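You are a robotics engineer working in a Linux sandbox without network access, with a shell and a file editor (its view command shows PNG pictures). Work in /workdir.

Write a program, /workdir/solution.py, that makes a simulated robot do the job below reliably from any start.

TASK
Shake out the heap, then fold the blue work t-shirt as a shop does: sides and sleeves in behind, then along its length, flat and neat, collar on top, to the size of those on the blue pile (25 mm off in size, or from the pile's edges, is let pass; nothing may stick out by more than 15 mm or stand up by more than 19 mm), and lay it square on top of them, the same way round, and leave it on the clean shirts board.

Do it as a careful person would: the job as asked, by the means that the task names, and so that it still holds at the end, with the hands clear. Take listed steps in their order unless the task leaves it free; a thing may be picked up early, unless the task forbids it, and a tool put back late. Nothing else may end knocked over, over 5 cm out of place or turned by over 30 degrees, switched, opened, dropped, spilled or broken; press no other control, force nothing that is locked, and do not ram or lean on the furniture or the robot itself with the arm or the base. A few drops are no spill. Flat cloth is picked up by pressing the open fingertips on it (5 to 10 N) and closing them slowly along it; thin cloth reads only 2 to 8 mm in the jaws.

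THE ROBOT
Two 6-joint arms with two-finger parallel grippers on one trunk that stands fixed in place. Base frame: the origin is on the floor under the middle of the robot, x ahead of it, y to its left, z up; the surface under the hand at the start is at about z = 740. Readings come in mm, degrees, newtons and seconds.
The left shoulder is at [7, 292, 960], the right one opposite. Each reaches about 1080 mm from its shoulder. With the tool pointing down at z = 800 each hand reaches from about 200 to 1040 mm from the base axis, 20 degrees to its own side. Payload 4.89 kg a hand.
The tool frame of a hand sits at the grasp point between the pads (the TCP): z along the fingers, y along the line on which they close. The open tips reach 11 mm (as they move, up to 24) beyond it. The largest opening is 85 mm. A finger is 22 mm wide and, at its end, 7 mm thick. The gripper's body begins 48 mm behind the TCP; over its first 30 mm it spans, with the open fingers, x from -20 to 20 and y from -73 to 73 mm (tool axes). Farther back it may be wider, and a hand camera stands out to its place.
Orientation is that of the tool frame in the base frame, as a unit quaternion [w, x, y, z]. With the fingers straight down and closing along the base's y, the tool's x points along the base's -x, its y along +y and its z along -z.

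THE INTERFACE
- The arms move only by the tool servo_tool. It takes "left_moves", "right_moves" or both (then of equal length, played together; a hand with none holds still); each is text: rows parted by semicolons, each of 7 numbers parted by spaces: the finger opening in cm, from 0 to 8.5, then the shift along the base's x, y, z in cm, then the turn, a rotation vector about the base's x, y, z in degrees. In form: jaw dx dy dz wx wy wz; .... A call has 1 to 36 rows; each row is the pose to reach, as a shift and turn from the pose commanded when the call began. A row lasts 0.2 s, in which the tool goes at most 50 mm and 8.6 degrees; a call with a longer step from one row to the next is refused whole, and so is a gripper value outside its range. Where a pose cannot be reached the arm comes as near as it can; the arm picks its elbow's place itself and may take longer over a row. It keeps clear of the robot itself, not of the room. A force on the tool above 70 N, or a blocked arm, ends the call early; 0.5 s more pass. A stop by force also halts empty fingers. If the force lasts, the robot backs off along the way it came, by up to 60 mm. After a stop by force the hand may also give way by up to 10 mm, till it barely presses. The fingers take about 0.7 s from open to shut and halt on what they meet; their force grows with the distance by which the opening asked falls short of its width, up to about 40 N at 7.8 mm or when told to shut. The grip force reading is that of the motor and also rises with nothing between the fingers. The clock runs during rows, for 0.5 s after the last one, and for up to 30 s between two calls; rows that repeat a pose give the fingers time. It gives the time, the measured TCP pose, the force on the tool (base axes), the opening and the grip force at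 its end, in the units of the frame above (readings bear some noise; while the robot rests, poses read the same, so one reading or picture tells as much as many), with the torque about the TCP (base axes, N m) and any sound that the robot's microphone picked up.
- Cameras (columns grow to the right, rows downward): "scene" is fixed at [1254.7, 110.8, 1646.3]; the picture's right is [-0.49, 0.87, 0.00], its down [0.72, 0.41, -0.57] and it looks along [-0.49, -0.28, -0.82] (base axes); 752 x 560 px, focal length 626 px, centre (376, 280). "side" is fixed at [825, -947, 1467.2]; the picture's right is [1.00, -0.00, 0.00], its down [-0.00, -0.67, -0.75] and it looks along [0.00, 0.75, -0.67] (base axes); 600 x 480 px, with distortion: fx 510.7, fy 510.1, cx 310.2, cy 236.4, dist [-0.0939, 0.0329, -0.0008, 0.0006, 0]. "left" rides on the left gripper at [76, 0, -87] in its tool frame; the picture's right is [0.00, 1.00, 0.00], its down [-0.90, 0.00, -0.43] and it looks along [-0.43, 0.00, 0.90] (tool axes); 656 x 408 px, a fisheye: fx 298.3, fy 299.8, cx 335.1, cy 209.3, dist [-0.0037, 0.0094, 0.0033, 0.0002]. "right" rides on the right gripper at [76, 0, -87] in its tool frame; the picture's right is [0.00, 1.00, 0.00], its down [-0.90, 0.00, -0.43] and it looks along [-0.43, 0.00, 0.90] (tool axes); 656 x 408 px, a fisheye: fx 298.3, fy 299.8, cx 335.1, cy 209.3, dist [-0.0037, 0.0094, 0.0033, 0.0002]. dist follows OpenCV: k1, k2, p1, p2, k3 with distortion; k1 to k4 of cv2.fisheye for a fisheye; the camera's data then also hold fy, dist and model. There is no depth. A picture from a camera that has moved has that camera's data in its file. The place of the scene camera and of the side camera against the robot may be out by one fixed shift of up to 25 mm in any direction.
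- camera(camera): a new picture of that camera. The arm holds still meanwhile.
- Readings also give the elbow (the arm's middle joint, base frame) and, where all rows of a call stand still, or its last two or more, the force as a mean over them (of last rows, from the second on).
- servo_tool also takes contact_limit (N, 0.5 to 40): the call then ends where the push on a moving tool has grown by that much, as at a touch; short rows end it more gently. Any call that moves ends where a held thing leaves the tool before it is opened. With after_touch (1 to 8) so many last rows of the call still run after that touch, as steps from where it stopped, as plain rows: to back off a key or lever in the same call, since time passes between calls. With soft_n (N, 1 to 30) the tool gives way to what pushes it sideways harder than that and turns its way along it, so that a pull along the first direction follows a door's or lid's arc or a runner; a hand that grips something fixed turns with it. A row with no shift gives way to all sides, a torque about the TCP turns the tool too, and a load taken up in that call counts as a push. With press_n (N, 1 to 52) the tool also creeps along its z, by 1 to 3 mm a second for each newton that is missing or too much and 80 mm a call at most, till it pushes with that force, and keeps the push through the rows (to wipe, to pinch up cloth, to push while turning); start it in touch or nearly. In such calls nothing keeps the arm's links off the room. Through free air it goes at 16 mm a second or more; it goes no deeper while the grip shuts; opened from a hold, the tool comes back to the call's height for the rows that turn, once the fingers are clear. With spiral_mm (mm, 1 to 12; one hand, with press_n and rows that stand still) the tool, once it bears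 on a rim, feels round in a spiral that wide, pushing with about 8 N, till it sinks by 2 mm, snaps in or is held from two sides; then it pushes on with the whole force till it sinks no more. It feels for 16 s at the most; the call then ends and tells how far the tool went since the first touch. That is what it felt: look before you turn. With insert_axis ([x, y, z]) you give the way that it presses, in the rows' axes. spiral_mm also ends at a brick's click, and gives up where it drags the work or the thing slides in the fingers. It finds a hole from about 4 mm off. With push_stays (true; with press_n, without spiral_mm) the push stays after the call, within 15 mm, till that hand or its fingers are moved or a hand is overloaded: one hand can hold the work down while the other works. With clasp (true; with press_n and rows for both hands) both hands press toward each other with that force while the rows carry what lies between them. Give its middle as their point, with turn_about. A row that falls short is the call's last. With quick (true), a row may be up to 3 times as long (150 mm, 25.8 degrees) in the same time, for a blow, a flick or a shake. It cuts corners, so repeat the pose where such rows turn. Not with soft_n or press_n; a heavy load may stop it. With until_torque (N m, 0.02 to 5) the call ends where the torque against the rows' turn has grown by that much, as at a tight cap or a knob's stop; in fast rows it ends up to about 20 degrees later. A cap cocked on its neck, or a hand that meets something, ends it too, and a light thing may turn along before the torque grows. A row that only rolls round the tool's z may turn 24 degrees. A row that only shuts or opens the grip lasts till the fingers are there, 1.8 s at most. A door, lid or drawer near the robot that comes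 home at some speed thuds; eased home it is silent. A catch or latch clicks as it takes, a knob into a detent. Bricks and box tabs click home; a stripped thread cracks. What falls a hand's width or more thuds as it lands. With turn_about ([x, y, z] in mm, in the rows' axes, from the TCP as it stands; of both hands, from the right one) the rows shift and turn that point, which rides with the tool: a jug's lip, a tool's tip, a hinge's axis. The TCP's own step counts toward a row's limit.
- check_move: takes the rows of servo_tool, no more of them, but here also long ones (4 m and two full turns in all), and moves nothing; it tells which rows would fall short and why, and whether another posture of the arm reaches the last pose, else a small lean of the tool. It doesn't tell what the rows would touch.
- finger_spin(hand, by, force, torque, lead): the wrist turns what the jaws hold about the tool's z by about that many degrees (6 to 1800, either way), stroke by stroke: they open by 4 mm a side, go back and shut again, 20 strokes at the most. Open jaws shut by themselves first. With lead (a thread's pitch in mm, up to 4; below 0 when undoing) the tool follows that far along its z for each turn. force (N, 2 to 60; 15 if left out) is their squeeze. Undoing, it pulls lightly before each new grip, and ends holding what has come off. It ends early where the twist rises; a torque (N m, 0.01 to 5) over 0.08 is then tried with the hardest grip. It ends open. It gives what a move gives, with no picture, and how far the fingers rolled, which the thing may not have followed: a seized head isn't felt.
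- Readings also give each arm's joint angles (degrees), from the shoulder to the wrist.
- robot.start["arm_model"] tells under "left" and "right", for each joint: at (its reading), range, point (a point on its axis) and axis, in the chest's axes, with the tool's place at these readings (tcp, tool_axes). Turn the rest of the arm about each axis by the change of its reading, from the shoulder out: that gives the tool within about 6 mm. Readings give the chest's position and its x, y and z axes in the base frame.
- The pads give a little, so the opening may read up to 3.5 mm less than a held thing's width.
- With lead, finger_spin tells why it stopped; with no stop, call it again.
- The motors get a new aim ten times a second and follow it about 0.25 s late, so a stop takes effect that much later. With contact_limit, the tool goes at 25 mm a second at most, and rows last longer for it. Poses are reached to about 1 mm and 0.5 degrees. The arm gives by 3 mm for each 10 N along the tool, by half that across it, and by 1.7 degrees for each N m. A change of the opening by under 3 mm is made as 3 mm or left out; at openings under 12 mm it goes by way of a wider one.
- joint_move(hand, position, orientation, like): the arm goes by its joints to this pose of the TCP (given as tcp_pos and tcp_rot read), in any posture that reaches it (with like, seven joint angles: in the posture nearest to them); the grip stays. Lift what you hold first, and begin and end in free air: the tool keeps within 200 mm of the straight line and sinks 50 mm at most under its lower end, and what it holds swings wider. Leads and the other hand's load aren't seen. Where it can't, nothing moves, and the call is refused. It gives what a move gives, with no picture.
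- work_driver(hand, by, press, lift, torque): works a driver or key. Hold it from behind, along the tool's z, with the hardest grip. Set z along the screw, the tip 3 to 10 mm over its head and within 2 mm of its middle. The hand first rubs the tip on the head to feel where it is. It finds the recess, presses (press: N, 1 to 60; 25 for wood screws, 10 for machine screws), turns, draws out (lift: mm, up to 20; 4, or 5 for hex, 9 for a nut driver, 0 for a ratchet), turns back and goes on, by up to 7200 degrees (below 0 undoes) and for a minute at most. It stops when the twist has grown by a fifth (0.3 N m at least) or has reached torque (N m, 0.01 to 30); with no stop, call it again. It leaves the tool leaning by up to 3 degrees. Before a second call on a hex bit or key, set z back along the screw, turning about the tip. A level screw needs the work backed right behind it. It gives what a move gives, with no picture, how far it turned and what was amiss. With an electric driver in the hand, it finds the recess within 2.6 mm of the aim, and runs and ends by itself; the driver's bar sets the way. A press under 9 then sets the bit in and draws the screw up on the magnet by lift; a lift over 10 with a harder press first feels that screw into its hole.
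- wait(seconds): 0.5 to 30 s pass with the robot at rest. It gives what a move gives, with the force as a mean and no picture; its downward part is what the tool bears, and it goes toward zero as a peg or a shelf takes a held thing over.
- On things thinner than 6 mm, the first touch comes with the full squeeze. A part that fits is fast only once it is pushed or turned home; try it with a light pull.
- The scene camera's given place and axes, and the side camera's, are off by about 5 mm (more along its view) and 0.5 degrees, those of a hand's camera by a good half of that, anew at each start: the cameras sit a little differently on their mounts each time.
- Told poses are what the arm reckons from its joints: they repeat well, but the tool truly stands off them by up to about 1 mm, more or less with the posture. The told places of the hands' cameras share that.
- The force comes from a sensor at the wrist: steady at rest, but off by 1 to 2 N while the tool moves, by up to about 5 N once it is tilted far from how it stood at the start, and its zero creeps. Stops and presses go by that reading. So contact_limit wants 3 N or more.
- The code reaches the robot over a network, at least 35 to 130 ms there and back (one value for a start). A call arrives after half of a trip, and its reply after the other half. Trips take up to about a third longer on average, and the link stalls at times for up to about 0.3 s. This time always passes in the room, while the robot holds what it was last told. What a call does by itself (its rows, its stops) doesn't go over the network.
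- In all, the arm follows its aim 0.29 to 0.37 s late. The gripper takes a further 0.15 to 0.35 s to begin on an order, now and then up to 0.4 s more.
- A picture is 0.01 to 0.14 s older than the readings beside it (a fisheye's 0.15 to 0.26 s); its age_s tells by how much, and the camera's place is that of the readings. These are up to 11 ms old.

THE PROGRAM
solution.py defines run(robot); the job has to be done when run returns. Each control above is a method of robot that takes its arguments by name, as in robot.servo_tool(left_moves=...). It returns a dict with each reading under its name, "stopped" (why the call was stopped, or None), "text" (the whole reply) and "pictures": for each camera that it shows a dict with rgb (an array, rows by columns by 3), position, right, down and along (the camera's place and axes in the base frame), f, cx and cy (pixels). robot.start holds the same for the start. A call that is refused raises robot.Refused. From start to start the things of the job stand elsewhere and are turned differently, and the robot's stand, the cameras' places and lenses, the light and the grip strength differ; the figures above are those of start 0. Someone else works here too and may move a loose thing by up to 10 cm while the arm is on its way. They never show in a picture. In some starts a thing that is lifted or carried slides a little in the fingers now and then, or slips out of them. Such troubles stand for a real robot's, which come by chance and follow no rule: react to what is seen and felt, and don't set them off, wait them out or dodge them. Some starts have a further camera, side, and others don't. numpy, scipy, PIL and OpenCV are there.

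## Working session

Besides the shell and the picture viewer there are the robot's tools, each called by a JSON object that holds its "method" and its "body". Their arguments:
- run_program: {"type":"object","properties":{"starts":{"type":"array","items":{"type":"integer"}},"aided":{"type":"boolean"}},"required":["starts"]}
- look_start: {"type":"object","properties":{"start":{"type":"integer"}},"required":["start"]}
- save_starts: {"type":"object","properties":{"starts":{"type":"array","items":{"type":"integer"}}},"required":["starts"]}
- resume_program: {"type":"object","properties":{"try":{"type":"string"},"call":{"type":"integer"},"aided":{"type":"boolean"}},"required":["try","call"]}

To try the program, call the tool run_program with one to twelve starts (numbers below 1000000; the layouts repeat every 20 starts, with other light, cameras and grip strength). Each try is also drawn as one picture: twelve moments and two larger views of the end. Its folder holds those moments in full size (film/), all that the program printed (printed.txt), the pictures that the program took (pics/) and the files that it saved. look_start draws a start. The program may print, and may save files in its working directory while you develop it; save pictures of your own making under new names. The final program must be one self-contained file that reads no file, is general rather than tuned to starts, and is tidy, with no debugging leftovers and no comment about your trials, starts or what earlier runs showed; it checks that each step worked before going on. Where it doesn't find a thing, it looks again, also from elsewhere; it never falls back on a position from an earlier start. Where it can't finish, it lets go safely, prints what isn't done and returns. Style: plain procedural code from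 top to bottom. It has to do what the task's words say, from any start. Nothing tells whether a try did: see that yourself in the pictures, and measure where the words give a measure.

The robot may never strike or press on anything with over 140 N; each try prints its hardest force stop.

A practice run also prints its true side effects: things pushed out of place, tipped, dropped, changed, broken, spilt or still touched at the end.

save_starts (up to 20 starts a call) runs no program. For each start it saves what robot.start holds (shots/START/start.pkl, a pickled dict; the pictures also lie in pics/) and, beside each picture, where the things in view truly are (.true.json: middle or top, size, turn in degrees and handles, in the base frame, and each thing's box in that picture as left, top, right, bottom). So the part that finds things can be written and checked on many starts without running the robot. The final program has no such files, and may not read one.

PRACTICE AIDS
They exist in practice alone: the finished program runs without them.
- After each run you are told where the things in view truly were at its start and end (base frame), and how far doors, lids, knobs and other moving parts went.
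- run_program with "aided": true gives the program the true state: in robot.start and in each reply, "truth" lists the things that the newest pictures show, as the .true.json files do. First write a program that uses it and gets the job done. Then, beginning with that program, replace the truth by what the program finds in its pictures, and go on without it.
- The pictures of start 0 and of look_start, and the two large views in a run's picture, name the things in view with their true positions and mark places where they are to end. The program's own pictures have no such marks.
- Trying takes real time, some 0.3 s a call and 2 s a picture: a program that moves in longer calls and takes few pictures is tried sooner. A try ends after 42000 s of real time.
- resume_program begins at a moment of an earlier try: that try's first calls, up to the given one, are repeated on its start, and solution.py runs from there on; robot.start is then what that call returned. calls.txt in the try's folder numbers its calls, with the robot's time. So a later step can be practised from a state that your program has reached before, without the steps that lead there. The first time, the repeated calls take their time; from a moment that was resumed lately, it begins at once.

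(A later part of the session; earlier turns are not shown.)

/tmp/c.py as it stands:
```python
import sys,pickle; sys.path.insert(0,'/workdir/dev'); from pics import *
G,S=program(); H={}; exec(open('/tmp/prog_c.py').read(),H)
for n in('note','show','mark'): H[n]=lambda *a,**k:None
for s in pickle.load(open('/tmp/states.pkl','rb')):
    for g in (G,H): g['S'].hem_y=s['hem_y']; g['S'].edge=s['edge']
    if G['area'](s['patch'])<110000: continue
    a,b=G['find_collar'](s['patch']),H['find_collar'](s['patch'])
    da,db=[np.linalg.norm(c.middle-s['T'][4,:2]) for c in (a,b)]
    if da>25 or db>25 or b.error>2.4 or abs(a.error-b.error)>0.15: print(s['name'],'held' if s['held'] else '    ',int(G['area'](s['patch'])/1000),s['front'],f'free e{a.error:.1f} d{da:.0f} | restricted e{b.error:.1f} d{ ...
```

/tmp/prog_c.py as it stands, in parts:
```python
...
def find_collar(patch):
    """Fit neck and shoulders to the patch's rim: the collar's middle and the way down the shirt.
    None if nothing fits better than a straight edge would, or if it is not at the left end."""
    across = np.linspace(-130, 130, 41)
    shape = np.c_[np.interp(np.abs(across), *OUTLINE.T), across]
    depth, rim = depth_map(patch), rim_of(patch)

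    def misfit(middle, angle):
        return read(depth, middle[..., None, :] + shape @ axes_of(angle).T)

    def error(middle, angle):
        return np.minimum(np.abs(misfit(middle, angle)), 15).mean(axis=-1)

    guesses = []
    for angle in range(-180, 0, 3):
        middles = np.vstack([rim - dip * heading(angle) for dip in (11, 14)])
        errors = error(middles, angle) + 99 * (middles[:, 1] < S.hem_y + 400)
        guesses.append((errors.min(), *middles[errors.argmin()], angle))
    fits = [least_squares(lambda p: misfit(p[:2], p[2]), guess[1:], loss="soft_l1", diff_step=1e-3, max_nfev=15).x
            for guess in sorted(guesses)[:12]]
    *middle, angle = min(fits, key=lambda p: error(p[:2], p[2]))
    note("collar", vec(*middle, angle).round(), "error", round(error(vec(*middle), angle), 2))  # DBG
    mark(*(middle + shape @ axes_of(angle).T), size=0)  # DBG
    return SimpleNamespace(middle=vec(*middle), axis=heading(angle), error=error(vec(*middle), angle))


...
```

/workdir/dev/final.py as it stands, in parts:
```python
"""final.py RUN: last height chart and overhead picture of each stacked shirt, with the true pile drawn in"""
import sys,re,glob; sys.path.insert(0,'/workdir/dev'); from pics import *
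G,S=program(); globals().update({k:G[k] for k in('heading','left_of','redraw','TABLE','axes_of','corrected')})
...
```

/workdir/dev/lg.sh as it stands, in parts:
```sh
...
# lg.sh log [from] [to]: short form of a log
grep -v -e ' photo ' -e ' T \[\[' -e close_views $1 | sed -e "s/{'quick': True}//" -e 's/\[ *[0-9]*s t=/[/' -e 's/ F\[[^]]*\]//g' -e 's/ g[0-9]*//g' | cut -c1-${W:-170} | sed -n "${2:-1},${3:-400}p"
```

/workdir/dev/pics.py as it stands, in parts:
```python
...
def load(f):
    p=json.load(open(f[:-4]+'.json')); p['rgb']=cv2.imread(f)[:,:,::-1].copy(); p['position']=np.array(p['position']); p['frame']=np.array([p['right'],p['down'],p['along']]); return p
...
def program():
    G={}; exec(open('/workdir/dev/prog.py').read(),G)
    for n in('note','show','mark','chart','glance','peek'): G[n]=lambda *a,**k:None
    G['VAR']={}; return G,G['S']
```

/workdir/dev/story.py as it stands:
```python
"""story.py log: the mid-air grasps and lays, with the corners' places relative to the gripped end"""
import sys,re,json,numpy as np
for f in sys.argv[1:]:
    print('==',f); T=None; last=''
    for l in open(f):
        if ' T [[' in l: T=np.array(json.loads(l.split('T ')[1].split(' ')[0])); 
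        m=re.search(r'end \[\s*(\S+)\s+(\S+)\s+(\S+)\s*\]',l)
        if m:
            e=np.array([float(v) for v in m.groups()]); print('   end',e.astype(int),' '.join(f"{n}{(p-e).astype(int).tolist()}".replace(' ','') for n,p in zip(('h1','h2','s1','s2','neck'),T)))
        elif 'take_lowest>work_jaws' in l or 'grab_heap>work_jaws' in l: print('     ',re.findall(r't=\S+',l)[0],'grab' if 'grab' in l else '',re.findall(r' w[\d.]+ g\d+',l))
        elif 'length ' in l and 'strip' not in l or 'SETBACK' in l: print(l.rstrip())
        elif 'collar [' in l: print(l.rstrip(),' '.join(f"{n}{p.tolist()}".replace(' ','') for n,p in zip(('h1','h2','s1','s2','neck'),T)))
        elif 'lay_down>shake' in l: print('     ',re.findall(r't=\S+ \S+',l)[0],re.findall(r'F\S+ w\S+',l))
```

```bash
cd /workdir; sed -i 's/^OUTLINE = .*/OUTLINE = np.array([(0, 15), (25, 13), (45, 9), (60, 4), (75, -5.5), (90, 7), (110, 16), (210, 58)])/; s/for angle in range(-180, 0, 3):/for angle in range(-150, -24, 3):/; s/for dip in (11, 14)/for dip in (12, 15)/' /tmp/prog_c.py; sed -i 's/b.error>2.4 or abs(a.error-b.error)>0.15/b.error>1.7 or np.linalg.norm(a.middle-b.middle)>2.5/' /tmp/c.py; python3 /tmp/c.py
```

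```text
241_82      179 True free e3.6 d18 | restricted e2.6 d18 [813. 691.] -106 neck [804 675 742]
241_104      293 True free e1.3 d11 | restricted e2.0 d12 [866. 561.] -90 neck [864 550 742]
241_259 held 190 True free e6.3 d557 | restricted e4.5 d287 [716. 363.] -36 neck [941 541 747]
242_212 held 149 False free e2.8 d99 | restricted e4.3 d289 [748. 367.] -38 neck [980 540 769]
245_53 held 167 False free e4.7 d675 | restricted e3.2 d116 [921. 559.] -75 neck [1037  569  758]
245_61      164 False free e5.5 d289 | restricted e3.3 d116 [921. 559.] -75 neck [1037  569  758]
255_203 held 161 False free e4.5 d553 | restricted e3.7 d58 [868. 519.] -55 neck [926 525 756]
255_225 held 233 True free e1.7 d13 | restricted e5.1 d505 [879. 527.] -50 neck [724  47 742]
266_88 held 228 False free e2.1 d8 | restricted e2.4 d146 [832. 533.] -62 neck [717 443 742]
266_149 held 149 False free e5.2 d614 | restricted e4.1 d118 [936. 590.] -73 neck [831 536 742]
268_45 held 212 False free e2.7 d17 | restricted e2.1 d18 [705. 460.] -46 neck [715 444 742]
268_58      268 True free e1.5 d12 | restricted e2.2 d13 [855. 534.] -83 neck [855 521 742]
269_58      276 True free e5.5 d663 | restricted e3.7 d4 [855. 522.] -78 neck [855 518 744]
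269_80 held 243 False free e5.3 d393 | restricted e4.2 d101 [757. 525.] -62 neck [671 472 742]
274_55      284 False free e2.2 d11 | restricted e1.1 d11 [875. 544.] -87 neck [872 533 742]
278_74      177 True free e1.9 d15 | restricted e2.7 d16 [816. 729.] -94 neck [816 713 742]
278_85      257 False free e4.6 d15 | restricted e3.5 d16 [925. 555.] -84 neck [923 539 746]
278_140 held 119 False free e4.8 d132 | restricted e4.3 d597 [1060.  494.] -179 neck [1071 -103  762]
```

```bash
cd /workdir; for d in runs/015_*; do echo "${d#runs/}"; awk '/ T \[\[/{t=$4} /stack heights/{print "   ",$0, "true",t} / pat /{printf "      %s\n",$0} / own /{print}' $d/log.txt | cut -c1-170; done | head -110
```

```text
015_start263
          stack heights [61. 73. 83. 91. 93.] rim 39.0 true 830.0
            pat [-144.   94.] 24 0
          stack heights [59. 73. 81. 83. 85.] rim 39.0 true 822.0
            pat [-134.   88.] 0 0
          stack heights [59. 73. 81. 83. 85.] rim 39.0 true 823.0
            pat [-137.   72.] 10 30
          stack heights [59. 73. 81. 85. 85.] rim 39.0 true 824.0
      own [[-200.0, 169.0], [-138.0, 154.0]] rim [-196. -138.] [183. 156.] outline [-13.3   9.1   0.9]
015_start264
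          stack heights [57. 69. 75. 79. 81.] rim 33.0 true 825.0
            pat [-75. 111.] 10 30
          stack heights [57. 69. 75. 81. 81.] rim 33.0 true 825.0
            pat [-136.   94.] 24 0
          stack heights [59. 69. 75. 79. 81.] rim 33.0 true 824.0
            pat [-48. 118.] 10 30
          stack heights [59. 69. 75. 77. 79.] rim 33.0 true 822.0
      own [[-190.0, 164.0], [-144.0, 150.0]] rim [-185. -144.] [183. 146.] outline [-4.5 -1.3 -0. ]
015_start266
015_start268
          stack heights [53. 65. 73. 77. 79.] rim 27.0 true 827.0
            pat [ 46. -35.] 0 0
          stack heights [53. 65. 71. 75. 77.] rim 27.0 true 827.0
            pat [-119.  -86.] 0 0
          stack heights [51. 63. 69. 73. 77.] rim 27.0 true 823.0
            pat [-21. 108.] 50 0
          stack heights [53. 65. 71. 75. 75.] rim 27.0 true 823.0
      own [[-188.0, 157.0], [-153.0, 135.0]] rim [-184. -163.] [186. 135.] outline [ -1.1 -11.1   0.1]
015_start269
          stack heights [61. 75. 83. 91. 93.] rim 35.0 true 834.0
            pat [-106.   36.] 10 30
          stack heights [61. 75. 81. 83. 85.] rim 35.0 true 825.0
      own [[-184.0, 156.0], [-149.0, 141.0]] rim [-181. -151.] [188. 135.] outline [-0.1 -5.6 -1.1]
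015_start271
          stack heights [53. 69. 75. 81. 83.] rim 31.0 true 827.0
            pat [ 16. -27.] 0 0
          stack heights [53. 69. 75. 79. 79.] rim 31.0 true 824.0
      own [[-191.0, 155.0], [-144.0, 154.0]] rim [-186. -145.] [184. 152.] outline [-5.3  1.6  0.7]
015_start272
          stack heights [65. 73. 81. 83. 87.] rim 41.0 true 824.0
            pat [-181.  105.] 24 0
          stack heights [65. 73. 79. 83. 83.] rim 41.0 true 821.0
      own [[-199.0, 165.0], [-144.0, 150.0]] rim [-194. -143.] [182. 145.] outline [-14.   -0.6  -0.4]
015_start273
          stack heights [59. 75. 83. 87. 89.] rim 39.0 true 828.0
            pat [-146.  117.] 10 30
          stack heights [61. 75. 81. 85. 85.] rim 39.0 true 825.0
      own [[-197.0, 152.0], [-135.0, 151.0]] rim [-193. -136.] [179. 149.] outline [-10.5   5.    0.8]
015_start274
          stack heights [55. 65. 73. 79. 79.] rim 31.0 true 824.0
            pat [-139.   84.] 0 0
          stack heights [57. 65. 73. 75. 77.] rim 31.0 true 824.0
            pat [-133.   87.] 0 0
          stack heights [57. 65. 73. 75. 77.] rim 31.0 true 824.0
            pat [-138.   75.] 50 0
          stack heights [57. 65. 73. 77. 77.] rim 31.0 true 824.0
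      own [[-190.0, 168.0], [-147.0, 152.0]] rim [-190. -149.] [185. 151.] outline [-5.6  3.4 -2.6]
015_start276
          stack heights [55. 71. 79. 87. 87.] rim 35.0 true 828.0
            pat [ 20. -32.] 10 30
          stack heights [57. 69. 77. 81. 81.] rim 35.0 true 824.0
            pat [ 11. -26.] 24 0
          stack heights [57. 69. 77. 79. 81.] rim 35.0 true 822.0
            pat [ -1. -20.] 10 30
          stack heights [57. 69. 77. 81. 81.] rim 35.0 true 825.0
      own [[-190.0, 167.0], [-150.0, 145.0]] rim [-187. -149.] [184. 149.] outline [-7.5  1.3 -0.6]
015_start277
          stack heights [57. 69. 75. 79. 79.] rim 33.0 true 822.0
      own [[-193.0, 152.0], [-141.0, 154.0]] rim [-191. -140.] [181. 151.] outline [-6.1  2.9  2.6]
015_start278
```

```bash
cd /workdir; cat > /tmp/c4.py <<'E'
import sys,pickle; sys.path.insert(0,'/workdir/dev'); from pics import *
G,S=program()
t=[]
for s in pickle.load(open('/tmp/states.pkl','rb')):
    k,n=s['name'].split('_')
    if (k in('240','241','242','255') and int(n)>120) or (k in('266','278') and int(n)>115) or s['name']=='245_53':
        im=s['img'][...,::-1].copy()
        for p,c in zip(s['T'],((0,0,255),(0,128,255),(0,255,0),(255,255,0),(255,0,255))): cv2.circle(im,tuple(int(v) for v in ((p[:2]-G['CORNER'])/2.5)[::-1]),3,c,-1)
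        im=im[:280,220:580][::-1,::-1].copy(); cv2.putText(im,s['name']+(' held' if s['held'] else ''),(3,14),0,.5,(0,0,255),1); t.append(im)
t+=[t[0]*0]*(-len(t)%4)
cv2.imwrite('v/a.png',np.vstack([np.hstack(t[i:i+4]) for i in range(0,len(t),4)]))
E
python3 /tmp/c4.py; python3 dev/story.py runs/014_start{240,255}/log.txt | cut -c1-200 | grep -v "^      \['t=" | tail -42
```

```text
      length 580
   end [641 -76 940] h1[57,-67,67] h2[-76,-30,105] s1[10,-6,568] s2[-27,-93,355] neck[29,-7,717]
      t=528.9]  [' w2.9 g2', ' w2.3 g22']
      length 709
      t=536.6] spread_further>lay_down>shake ['F[0.5,-2.0,-0.4] w2.9', 'F[-0.2,0.8,-1.1] w2.3']
== runs/014_start255/log.txt
      collar [840. 196. -84.] error 3.42 h1[713,75,743] h2[817,101,742] s1[726,-42,752] s2[738,142,741] neck[916,51,744]
      t=20.9] grab [' w85.3 g0', ' w4.1 g42']
   end [ 592  -93 1059] h1[22,-39,102] h2[52,6,95] s1[145,-42,24] s2[-2,-15,3] neck[164,48,71]
      t=38.4]  [' w1.9 g30', ' w3.5 g42']
      length 391
   end [577  54 923] h1[88,141,231] h2[-13,2,4] s1[94,89,109] s2[55,53,729] neck[141,17,434]
      t=63.2]  [' w1.9 g30', ' w2.7 g5']
      length 728
      t=69.8] spread_further>lay_down>shake ['F[0.7,-0.1,-1.2] w1.9', 'F[-0.1,0.6,-0.5] w2.7']
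      collar [721. 463. -42.] error 0.76 h1[710,164,761] h2[1036,-116,794] s1[608,97,749] s2[990,637,741] neck[730,451,742]
      t=102.0] spread_further>lay_down>shake ['F[0.0,-0.4,-0.1] w3.2', 'F[-0.4,1.8,-1.0] w2.4']
      collar [865. 539. -84.] error 1.59 h1[723,-152,742] h2[1089,-87,761] s1[899,394,752] s2[581,361,676] neck[866,522,742]
      SETBACK the shirt does not lie flat
      collar [ 947.  285. -138.] error 6.95 h1[746,208,742] h2[846,326,741] s1[888,247,758] s2[777,196,754] neck[785,281,757]
      t=331.9] grab [' w3.2 g9', ' w85.3 g0']
   end [623  76 919] h1[-14,-47,66] h2[120,-19,86] s1[66,44,249] s2[-58,39,203] neck[3,106,265]
      t=350.3]  [' w3.2 g9', ' w1.6 g42']
      length 550
   end [642 -48 977] h1[23,-51,677] h2[74,-64,371] s1[2,-35,24] s2[9,-135,167] neck[31,-69,67]
      t=374.1]  [' w5.9 g6', ' w1.6 g42']
      length 672
      t=381.1] spread_further>lay_down>shake ['F[0.5,-0.1,-0.6] w5.9', 'F[0.0,1.0,-1.1] w1.6']
      collar [1065.  -10. -166.] error 4.53 h1[1033,-65,750] h2[770,78,751] s1[951,540,766] s2[691,319,748] neck[926,525,756]
   end [ 715 -171  930] h1[-76,51,209] h2[9,0,-2] s1[-79,164,73] s2[-69,74,742] neck[-107,80,402]
      t=429.3]  [' w4.3 g10', ' w3.5 g42']
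      length 728
      t=436.0] spread_further>lay_down>shake ['F[0.5,-0.6,-1.1] w4.3', 'F[0.3,1.2,-0.7] w3.5']
      collar [713.  40.  47.] error 1.73 h1[750,329,753] h2[1013,624,755] s1[575,398,737] s2[1053,-88,770] neck[724,47,742]
   end [640 126 946] h1[0,1,0] h2[-19,52,193] s1[14,2,621] s2[-22,-109,171] neck[-57,-15,533]
      t=477.6]  [' w3.2 g38', ' w2.4 g35']
      length 703
      t=483.4] spread_further>lay_down>shake ['F[0.2,-0.4,-0.7] w3.2', 'F[-0.1,1.2,-1.1] w2.4']
      collar [906. 393.  -2.] error 2.89 h1[1052,-116,773] h2[910,59,762] s1[977,607,741] s2[1047,42,762] neck[918,389,748]
   end [ 690  -39 1094] h1[-23,-122,303] h2[-1,-53,76] s1[-16,6,2] s2[-70,-80,342] neck[-30,-28,193]
      t=532.2]  [' w2.4 g42', ' w4.3 g42']
      length 560
```

View /workdir/v/a.png

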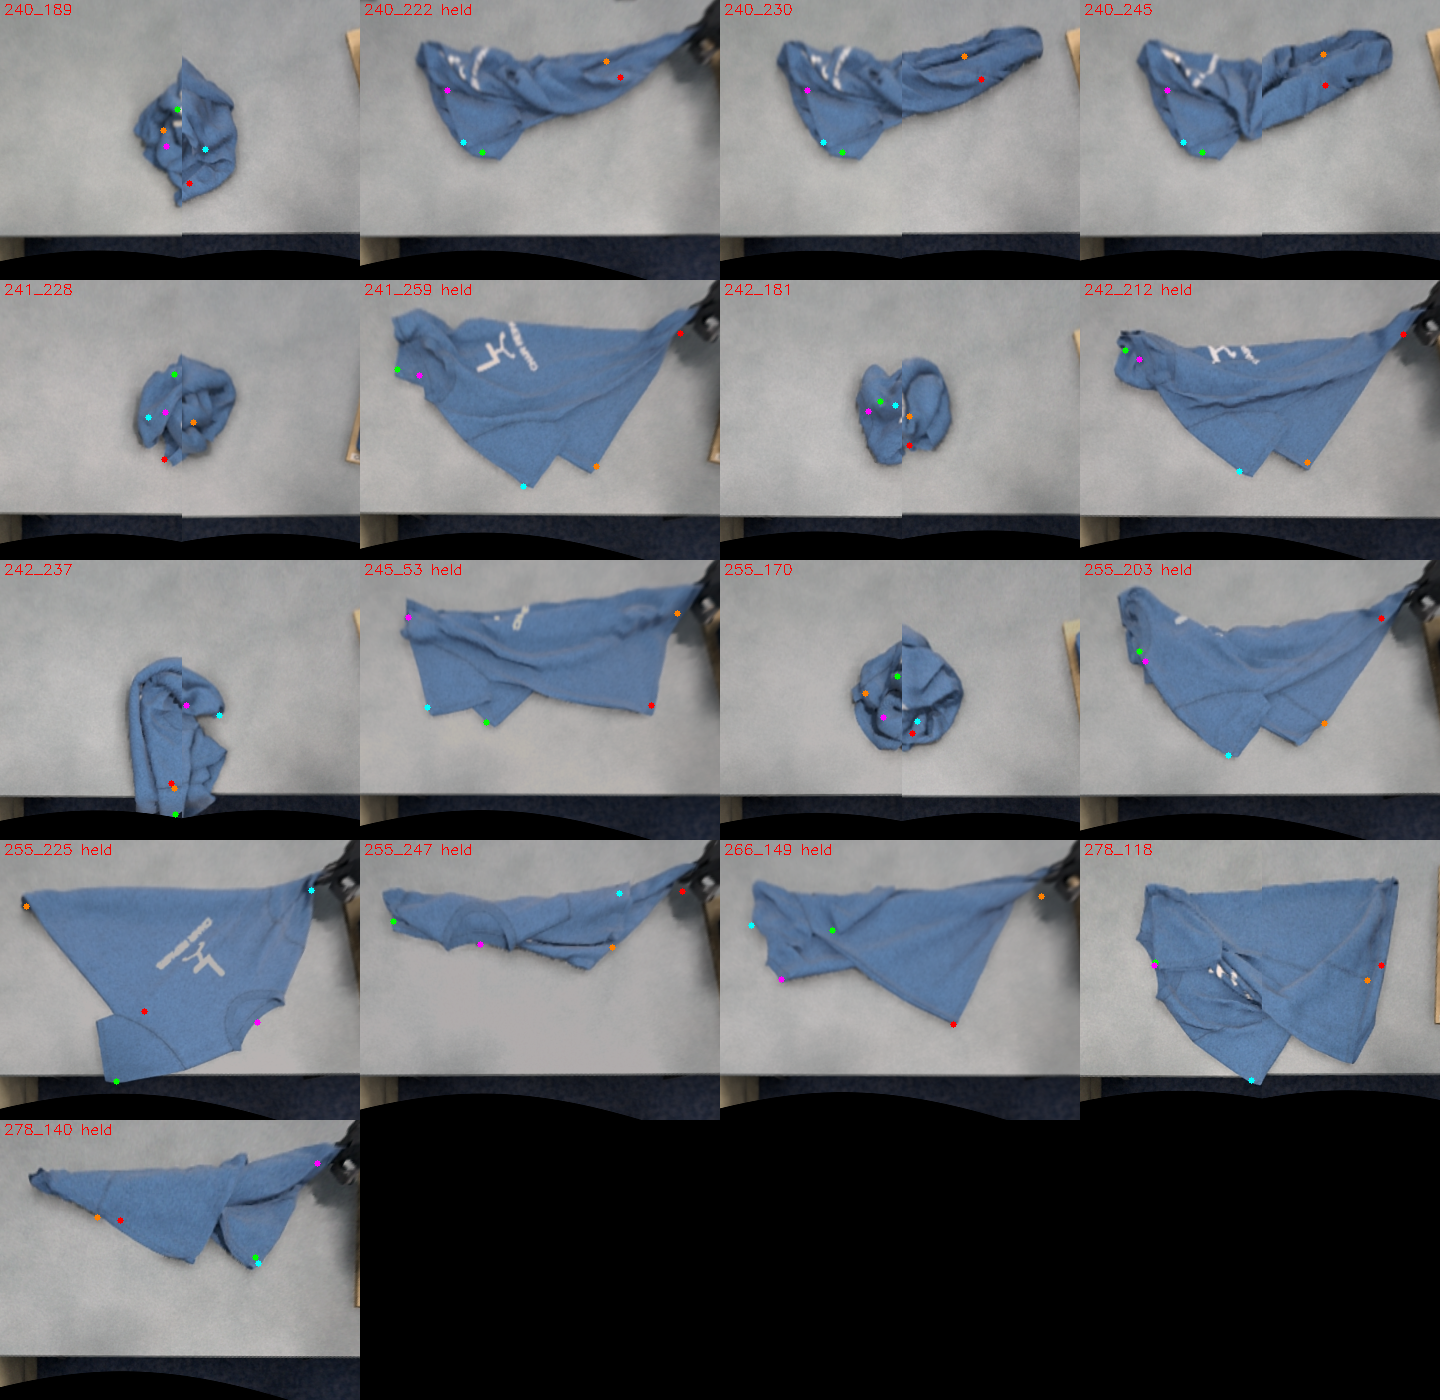

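```bash
cd /workdir; for k in 014_start240 014_start242 013_start232 013_start226 013_start229; do echo == $k; grep -B3 SETBACK runs/$k/log.txt | grep -v -e ' photo ' -e ' T \[\[' -e ' P \[\[' | sed -e "s/{'quick': True}//" -e 's/\[ *[0-9]*s t=/[/' -e 's/ F\[[^]]*\]//g' | cut -c1-200 | head -24; done
```

```text
== 014_start240
      pile 61 [ 704.3 -160.7] 84.2 388 295 [ 706.2477  -211.00375]
      beyond [ 1. 10.] print [ 20. -12.]
      SETBACK the shirt does not lie flat
--
      area 101075.0 front True turns 0
223 [426.3] shake_out>pinch_near_end>let_go  l:[613,380,440,-1,20,0] w85.2 g0 r:[1035,-98,66,90,35,12] w85.2 g0
224 [429.0] shake_out>pinch_near_end>move  l:[612,680,440,0,20,0] w85.2 g0 r:[612,345,441,0,33,17] w85.2 g0
      SETBACK the cloth is out of the right hand's reach
--
237 [456.2] spread_further>shake_out>move  l:[911,264,265,-10,3,-1] w0.0 g18 r:[613,-500,440,0,20,0] w85.2 g0
238 [459.0] shake_out>take_lowest>move  l:[653,100,730,-45,29,-15] w0.0 g18 r:[697,-170,310,48,60,67] w85.2 g0
239 [462.0] shake_out>take_lowest>shake  l:[652,100,730,-45,29,-15] w0.0 g18 r:[697,-170,310,48,60,67] w85.2 g0
      SETBACK the left hand lost the cloth
== 014_start242
      pile 63 [ 708.9 -174.5] 81.5 397 282 [ 697.3355  -218.69518]
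      beyond [5. 4.] print [19. -7.]
      SETBACK the shirt does not lie flat
--
228 [473.6] spread_further>lay_down>move  l:[591,610,590,-90,0,0] w0.0 g25 r:[593,-91,590,90,2,1] w3.3 g31 stopped in row 16 (left hand): the held thing left the tool; the commanded pose is now the me
229 [474.5] spread_further>lay_down>move  l:[592,609,590,-90,0,0] w0.0 g25 r:[593,-90,590,90,2,1] w3.3 g31
230 [476.9] spread_further>lay_down>shake  l:[593,610,590,-90,0,0] w0.0 g25 r:[593,-90,591,90,2,1] w3.3 g31
      SETBACK the left hand lost the cloth
== 013_start232
      collar [901. 527. -92.] error 3.69
      SETBACK the shirt did not lie down flat
== 013_start226
 15 [24.3] take_diagonal>take_lowest>move  l:[694,100,310,-48,60,-67] w85.2 g0 r:[650,-99,730,45,28,15] w4.4 g26
      SETBACK a camera's view is blocked
--
 30 [55.9] take_diagonal>take_lowest>move  l:[694,100,310,-48,60,-67] w85.2 g0 r:[650,-100,730,45,29,16] w4.4 g16
      SETBACK a camera's view is blocked
--
 45 [89.7] take_diagonal>take_lowest>move  l:[695,99,310,-48,60,-67] w85.2 g0 r:[651,-100,730,45,28,16] w4.0 g26
      SETBACK a camera's view is blocked
--
 60 [124.2] take_diagonal>take_lowest>move  l:[695,100,310,-48,60,-67] w85.2 g0 r:[649,-100,730,45,28,15] w3.2 g8
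      SETBACK a camera's view is blocked
== 013_start229
      collar [862. 544. -85.] error 1.9
      SETBACK the hem has no clear corner
--
      SETBACK a place is out of the right hand's reach
--
      SETBACK a place is out of the right hand's reach
--
      SETBACK a place is out of the right hand's reach
```

```bash
cd /workdir; python3 - <<'E'
import sys; sys.path.insert(0,'dev'); from pics import *
G,S=program()
for d in range(940,1060,10):
    p=G['BASE']['right'][:2]+d*G['heading'](35)
    try: w=G['pinch_spot']('right',p,35,50); print(d,round(np.hypot(*w[4:6])),end='; ')
    except Exception as e: print(d,'no',end='; ')
E
sed -n 1,60p sim/go.py
```

```text
940 6; 950 8; 960 10; 970 13; 980 15; 990 18; 1000 20; 1010 23; 1020 26; 1030 29; 1040 32; 1050 35; """go.py layout cfg from VAR: dry run of the development build; from = heapN | flat | back | strip"""
import sys; sys.path.insert(0,'/workdir/sim'); from fin import *; from cfg import CFG; import glob
k=int(sys.argv[1]); cfg=CFG.get(sys.argv[2],{}); frm=sys.argv[3]; var=eval(sys.argv[4]) if len(sys.argv)>4 else {}
tag=os.environ.get('TAG','p'); d=f'/tmp/w/{tag}_start{k}'; os.system(f'rm -rf {d}'); os.makedirs(d); os.chdir(d); t0=time.time()
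W=World(k,**cfg); W.ims=[]
if frm.startswith('heap'): W.c.x[:]=np.load(f'/workdir/sim/heap1_{frm[4:]}.npy')
else: W.c.flat((850,640),-90,face=-1 if frm=='back' else 1)
G={}; exec(open('/workdir/dev/prog.py').read()+open('/workdir/dev/dbg.py').read(),G); S=G['S']
G['variant']=lambda k:{'limit':400,**var}
def peek(*c):
    if 'scene' in c:
        G['D'].k+=1; cv2.imwrite(f"map{G['D'].k:02d}_{G['D'].n:03d}.png",np.hstack([i[:308,108:412] for i in W.shots(kinds='fs')]))
G['peek']=peek
def relief(pictures,middle,yaw,size,levels):
    l,H,im=heights(W,middle,yaw,740,(int(size[0]/2),int(size[1]/2))); a=np.radians(yaw)
    i,j=np.mgrid[:H.shape[0],:H.shape[1]]; u,v=size[0]/2-2*i,size[1]/2-2*j
    P=middle+u[...,None]*np.array([np.cos(a),np.sin(a)])+v[...,None]*np.array([-np.sin(a),np.cos(a)])
    b=np.radians(W.board[2]); q=(P-W.board[:2])@np.array([[np.cos(b),-np.sin(b)],[np.sin(b),np.cos(b)]])
    H=np.where(np.isnan(H),np.where((abs(q)<(186,143)).all(-1),48.,np.nan),H); G['chart'](H); ok=~np.isnan(H)
    return P[ok],(H[ok] if np.nanmedian(H)>40 else np.minimum(H[ok],20))
G['relief']=relief
mp=G['measure_pile']
G['mount_error']=lambda *a:np.zeros(6)
G['clasp']=lambda w:True
def mp2():
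    mp(); S.top=48.; S.rim=41.
    S.outline=41.,np.zeros(3)
    if not frm.startswith('heap'): W.c.flat((850,S.hem_y+670),-90,face=-1 if frm=='back' else 1); W.still=0; W.wait(.5)
G['measure_pile']=mp2
nb=G['nudge_board']
def nb2(d):
    a=np.radians(W.board[2]); W.board[0]+=d*np.cos(a); W.board[1]+=d*np.sin(a); nb(d)
G['nudge_board']=nb2
tf=G['take_fold_line']
def tf2(s,h):
    pn=G['pinch']; n=[var.get('miss',0)]
    def p2(**g):
        W.catch=1 if n[0]>0 else 9; n[0]-=1; pn(**g); W.catch=9
    G['pinch']=p2
    try: return tf(s,h)
    finally: G['pinch']=pn
G['take_fold_line']=tf2
if 'forks' in var:
    fo=G['fold_onto_pile']
    def fo2(strip):
        kids=[]
        for i,v in enumerate(var['forks']):
            if len(kids)==2: os.wait(); kids.pop()
            pid=os.fork()
            if pid==0:
                G['VAR'].update(v); G['peek']=lambda *c:0; W.every=.6; W.film=[]; W.tf=W.t; fo(strip); W.ims=[]; score(W,S,str(v)); cv2.imwrite(f'/tmp/w/fork{i}.png',W.ims[-1])
                side=view((1900,-0,900),(700,0,850),f=900,w=800,h=260); cv2.imwrite(f'/tmp/w/side{i}.png',np.vstack([W.draw(side,f)[:,:,::-1] for f in W.film[11:21:2]])); os._exit(0)
            kids.append(pid)
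        for _ in kids: os.wait()
        mont([f'/tmp/w/fork{i}.png' for i in range(len(var['forks']))],'/workdir/v/forks.png',3,640); mont([f'/tmp/w/side{i}.png' for i in range(len(var['forks']))],'/workdir/v/sides.png',3,640); os._exit(0)
    G['fold_onto_pile']=fo2
G['run'](W)
P=W.c.x[:,:3].astype(float); a=np.radians(W.board[2]); l=(P[:,:2]-W.board[:2])@np.array([[np.cos(a),-np.sin(a)],[np.sin(a),np.cos(a)]])+(8,0)
print('t',round(W.t),'board',np.round(W.board),'along',l[:,0].min().round(),l[:,0].max().round(),'across',l[:,1].min().round(),l[:,1].max().round(),'top',P[:,2].max().round(),'real',round(time.time()-t0))
mont(sorted(glob.glob('map*.png'))[3:],f'/workdir/v/{tag}.png',5,400)
```

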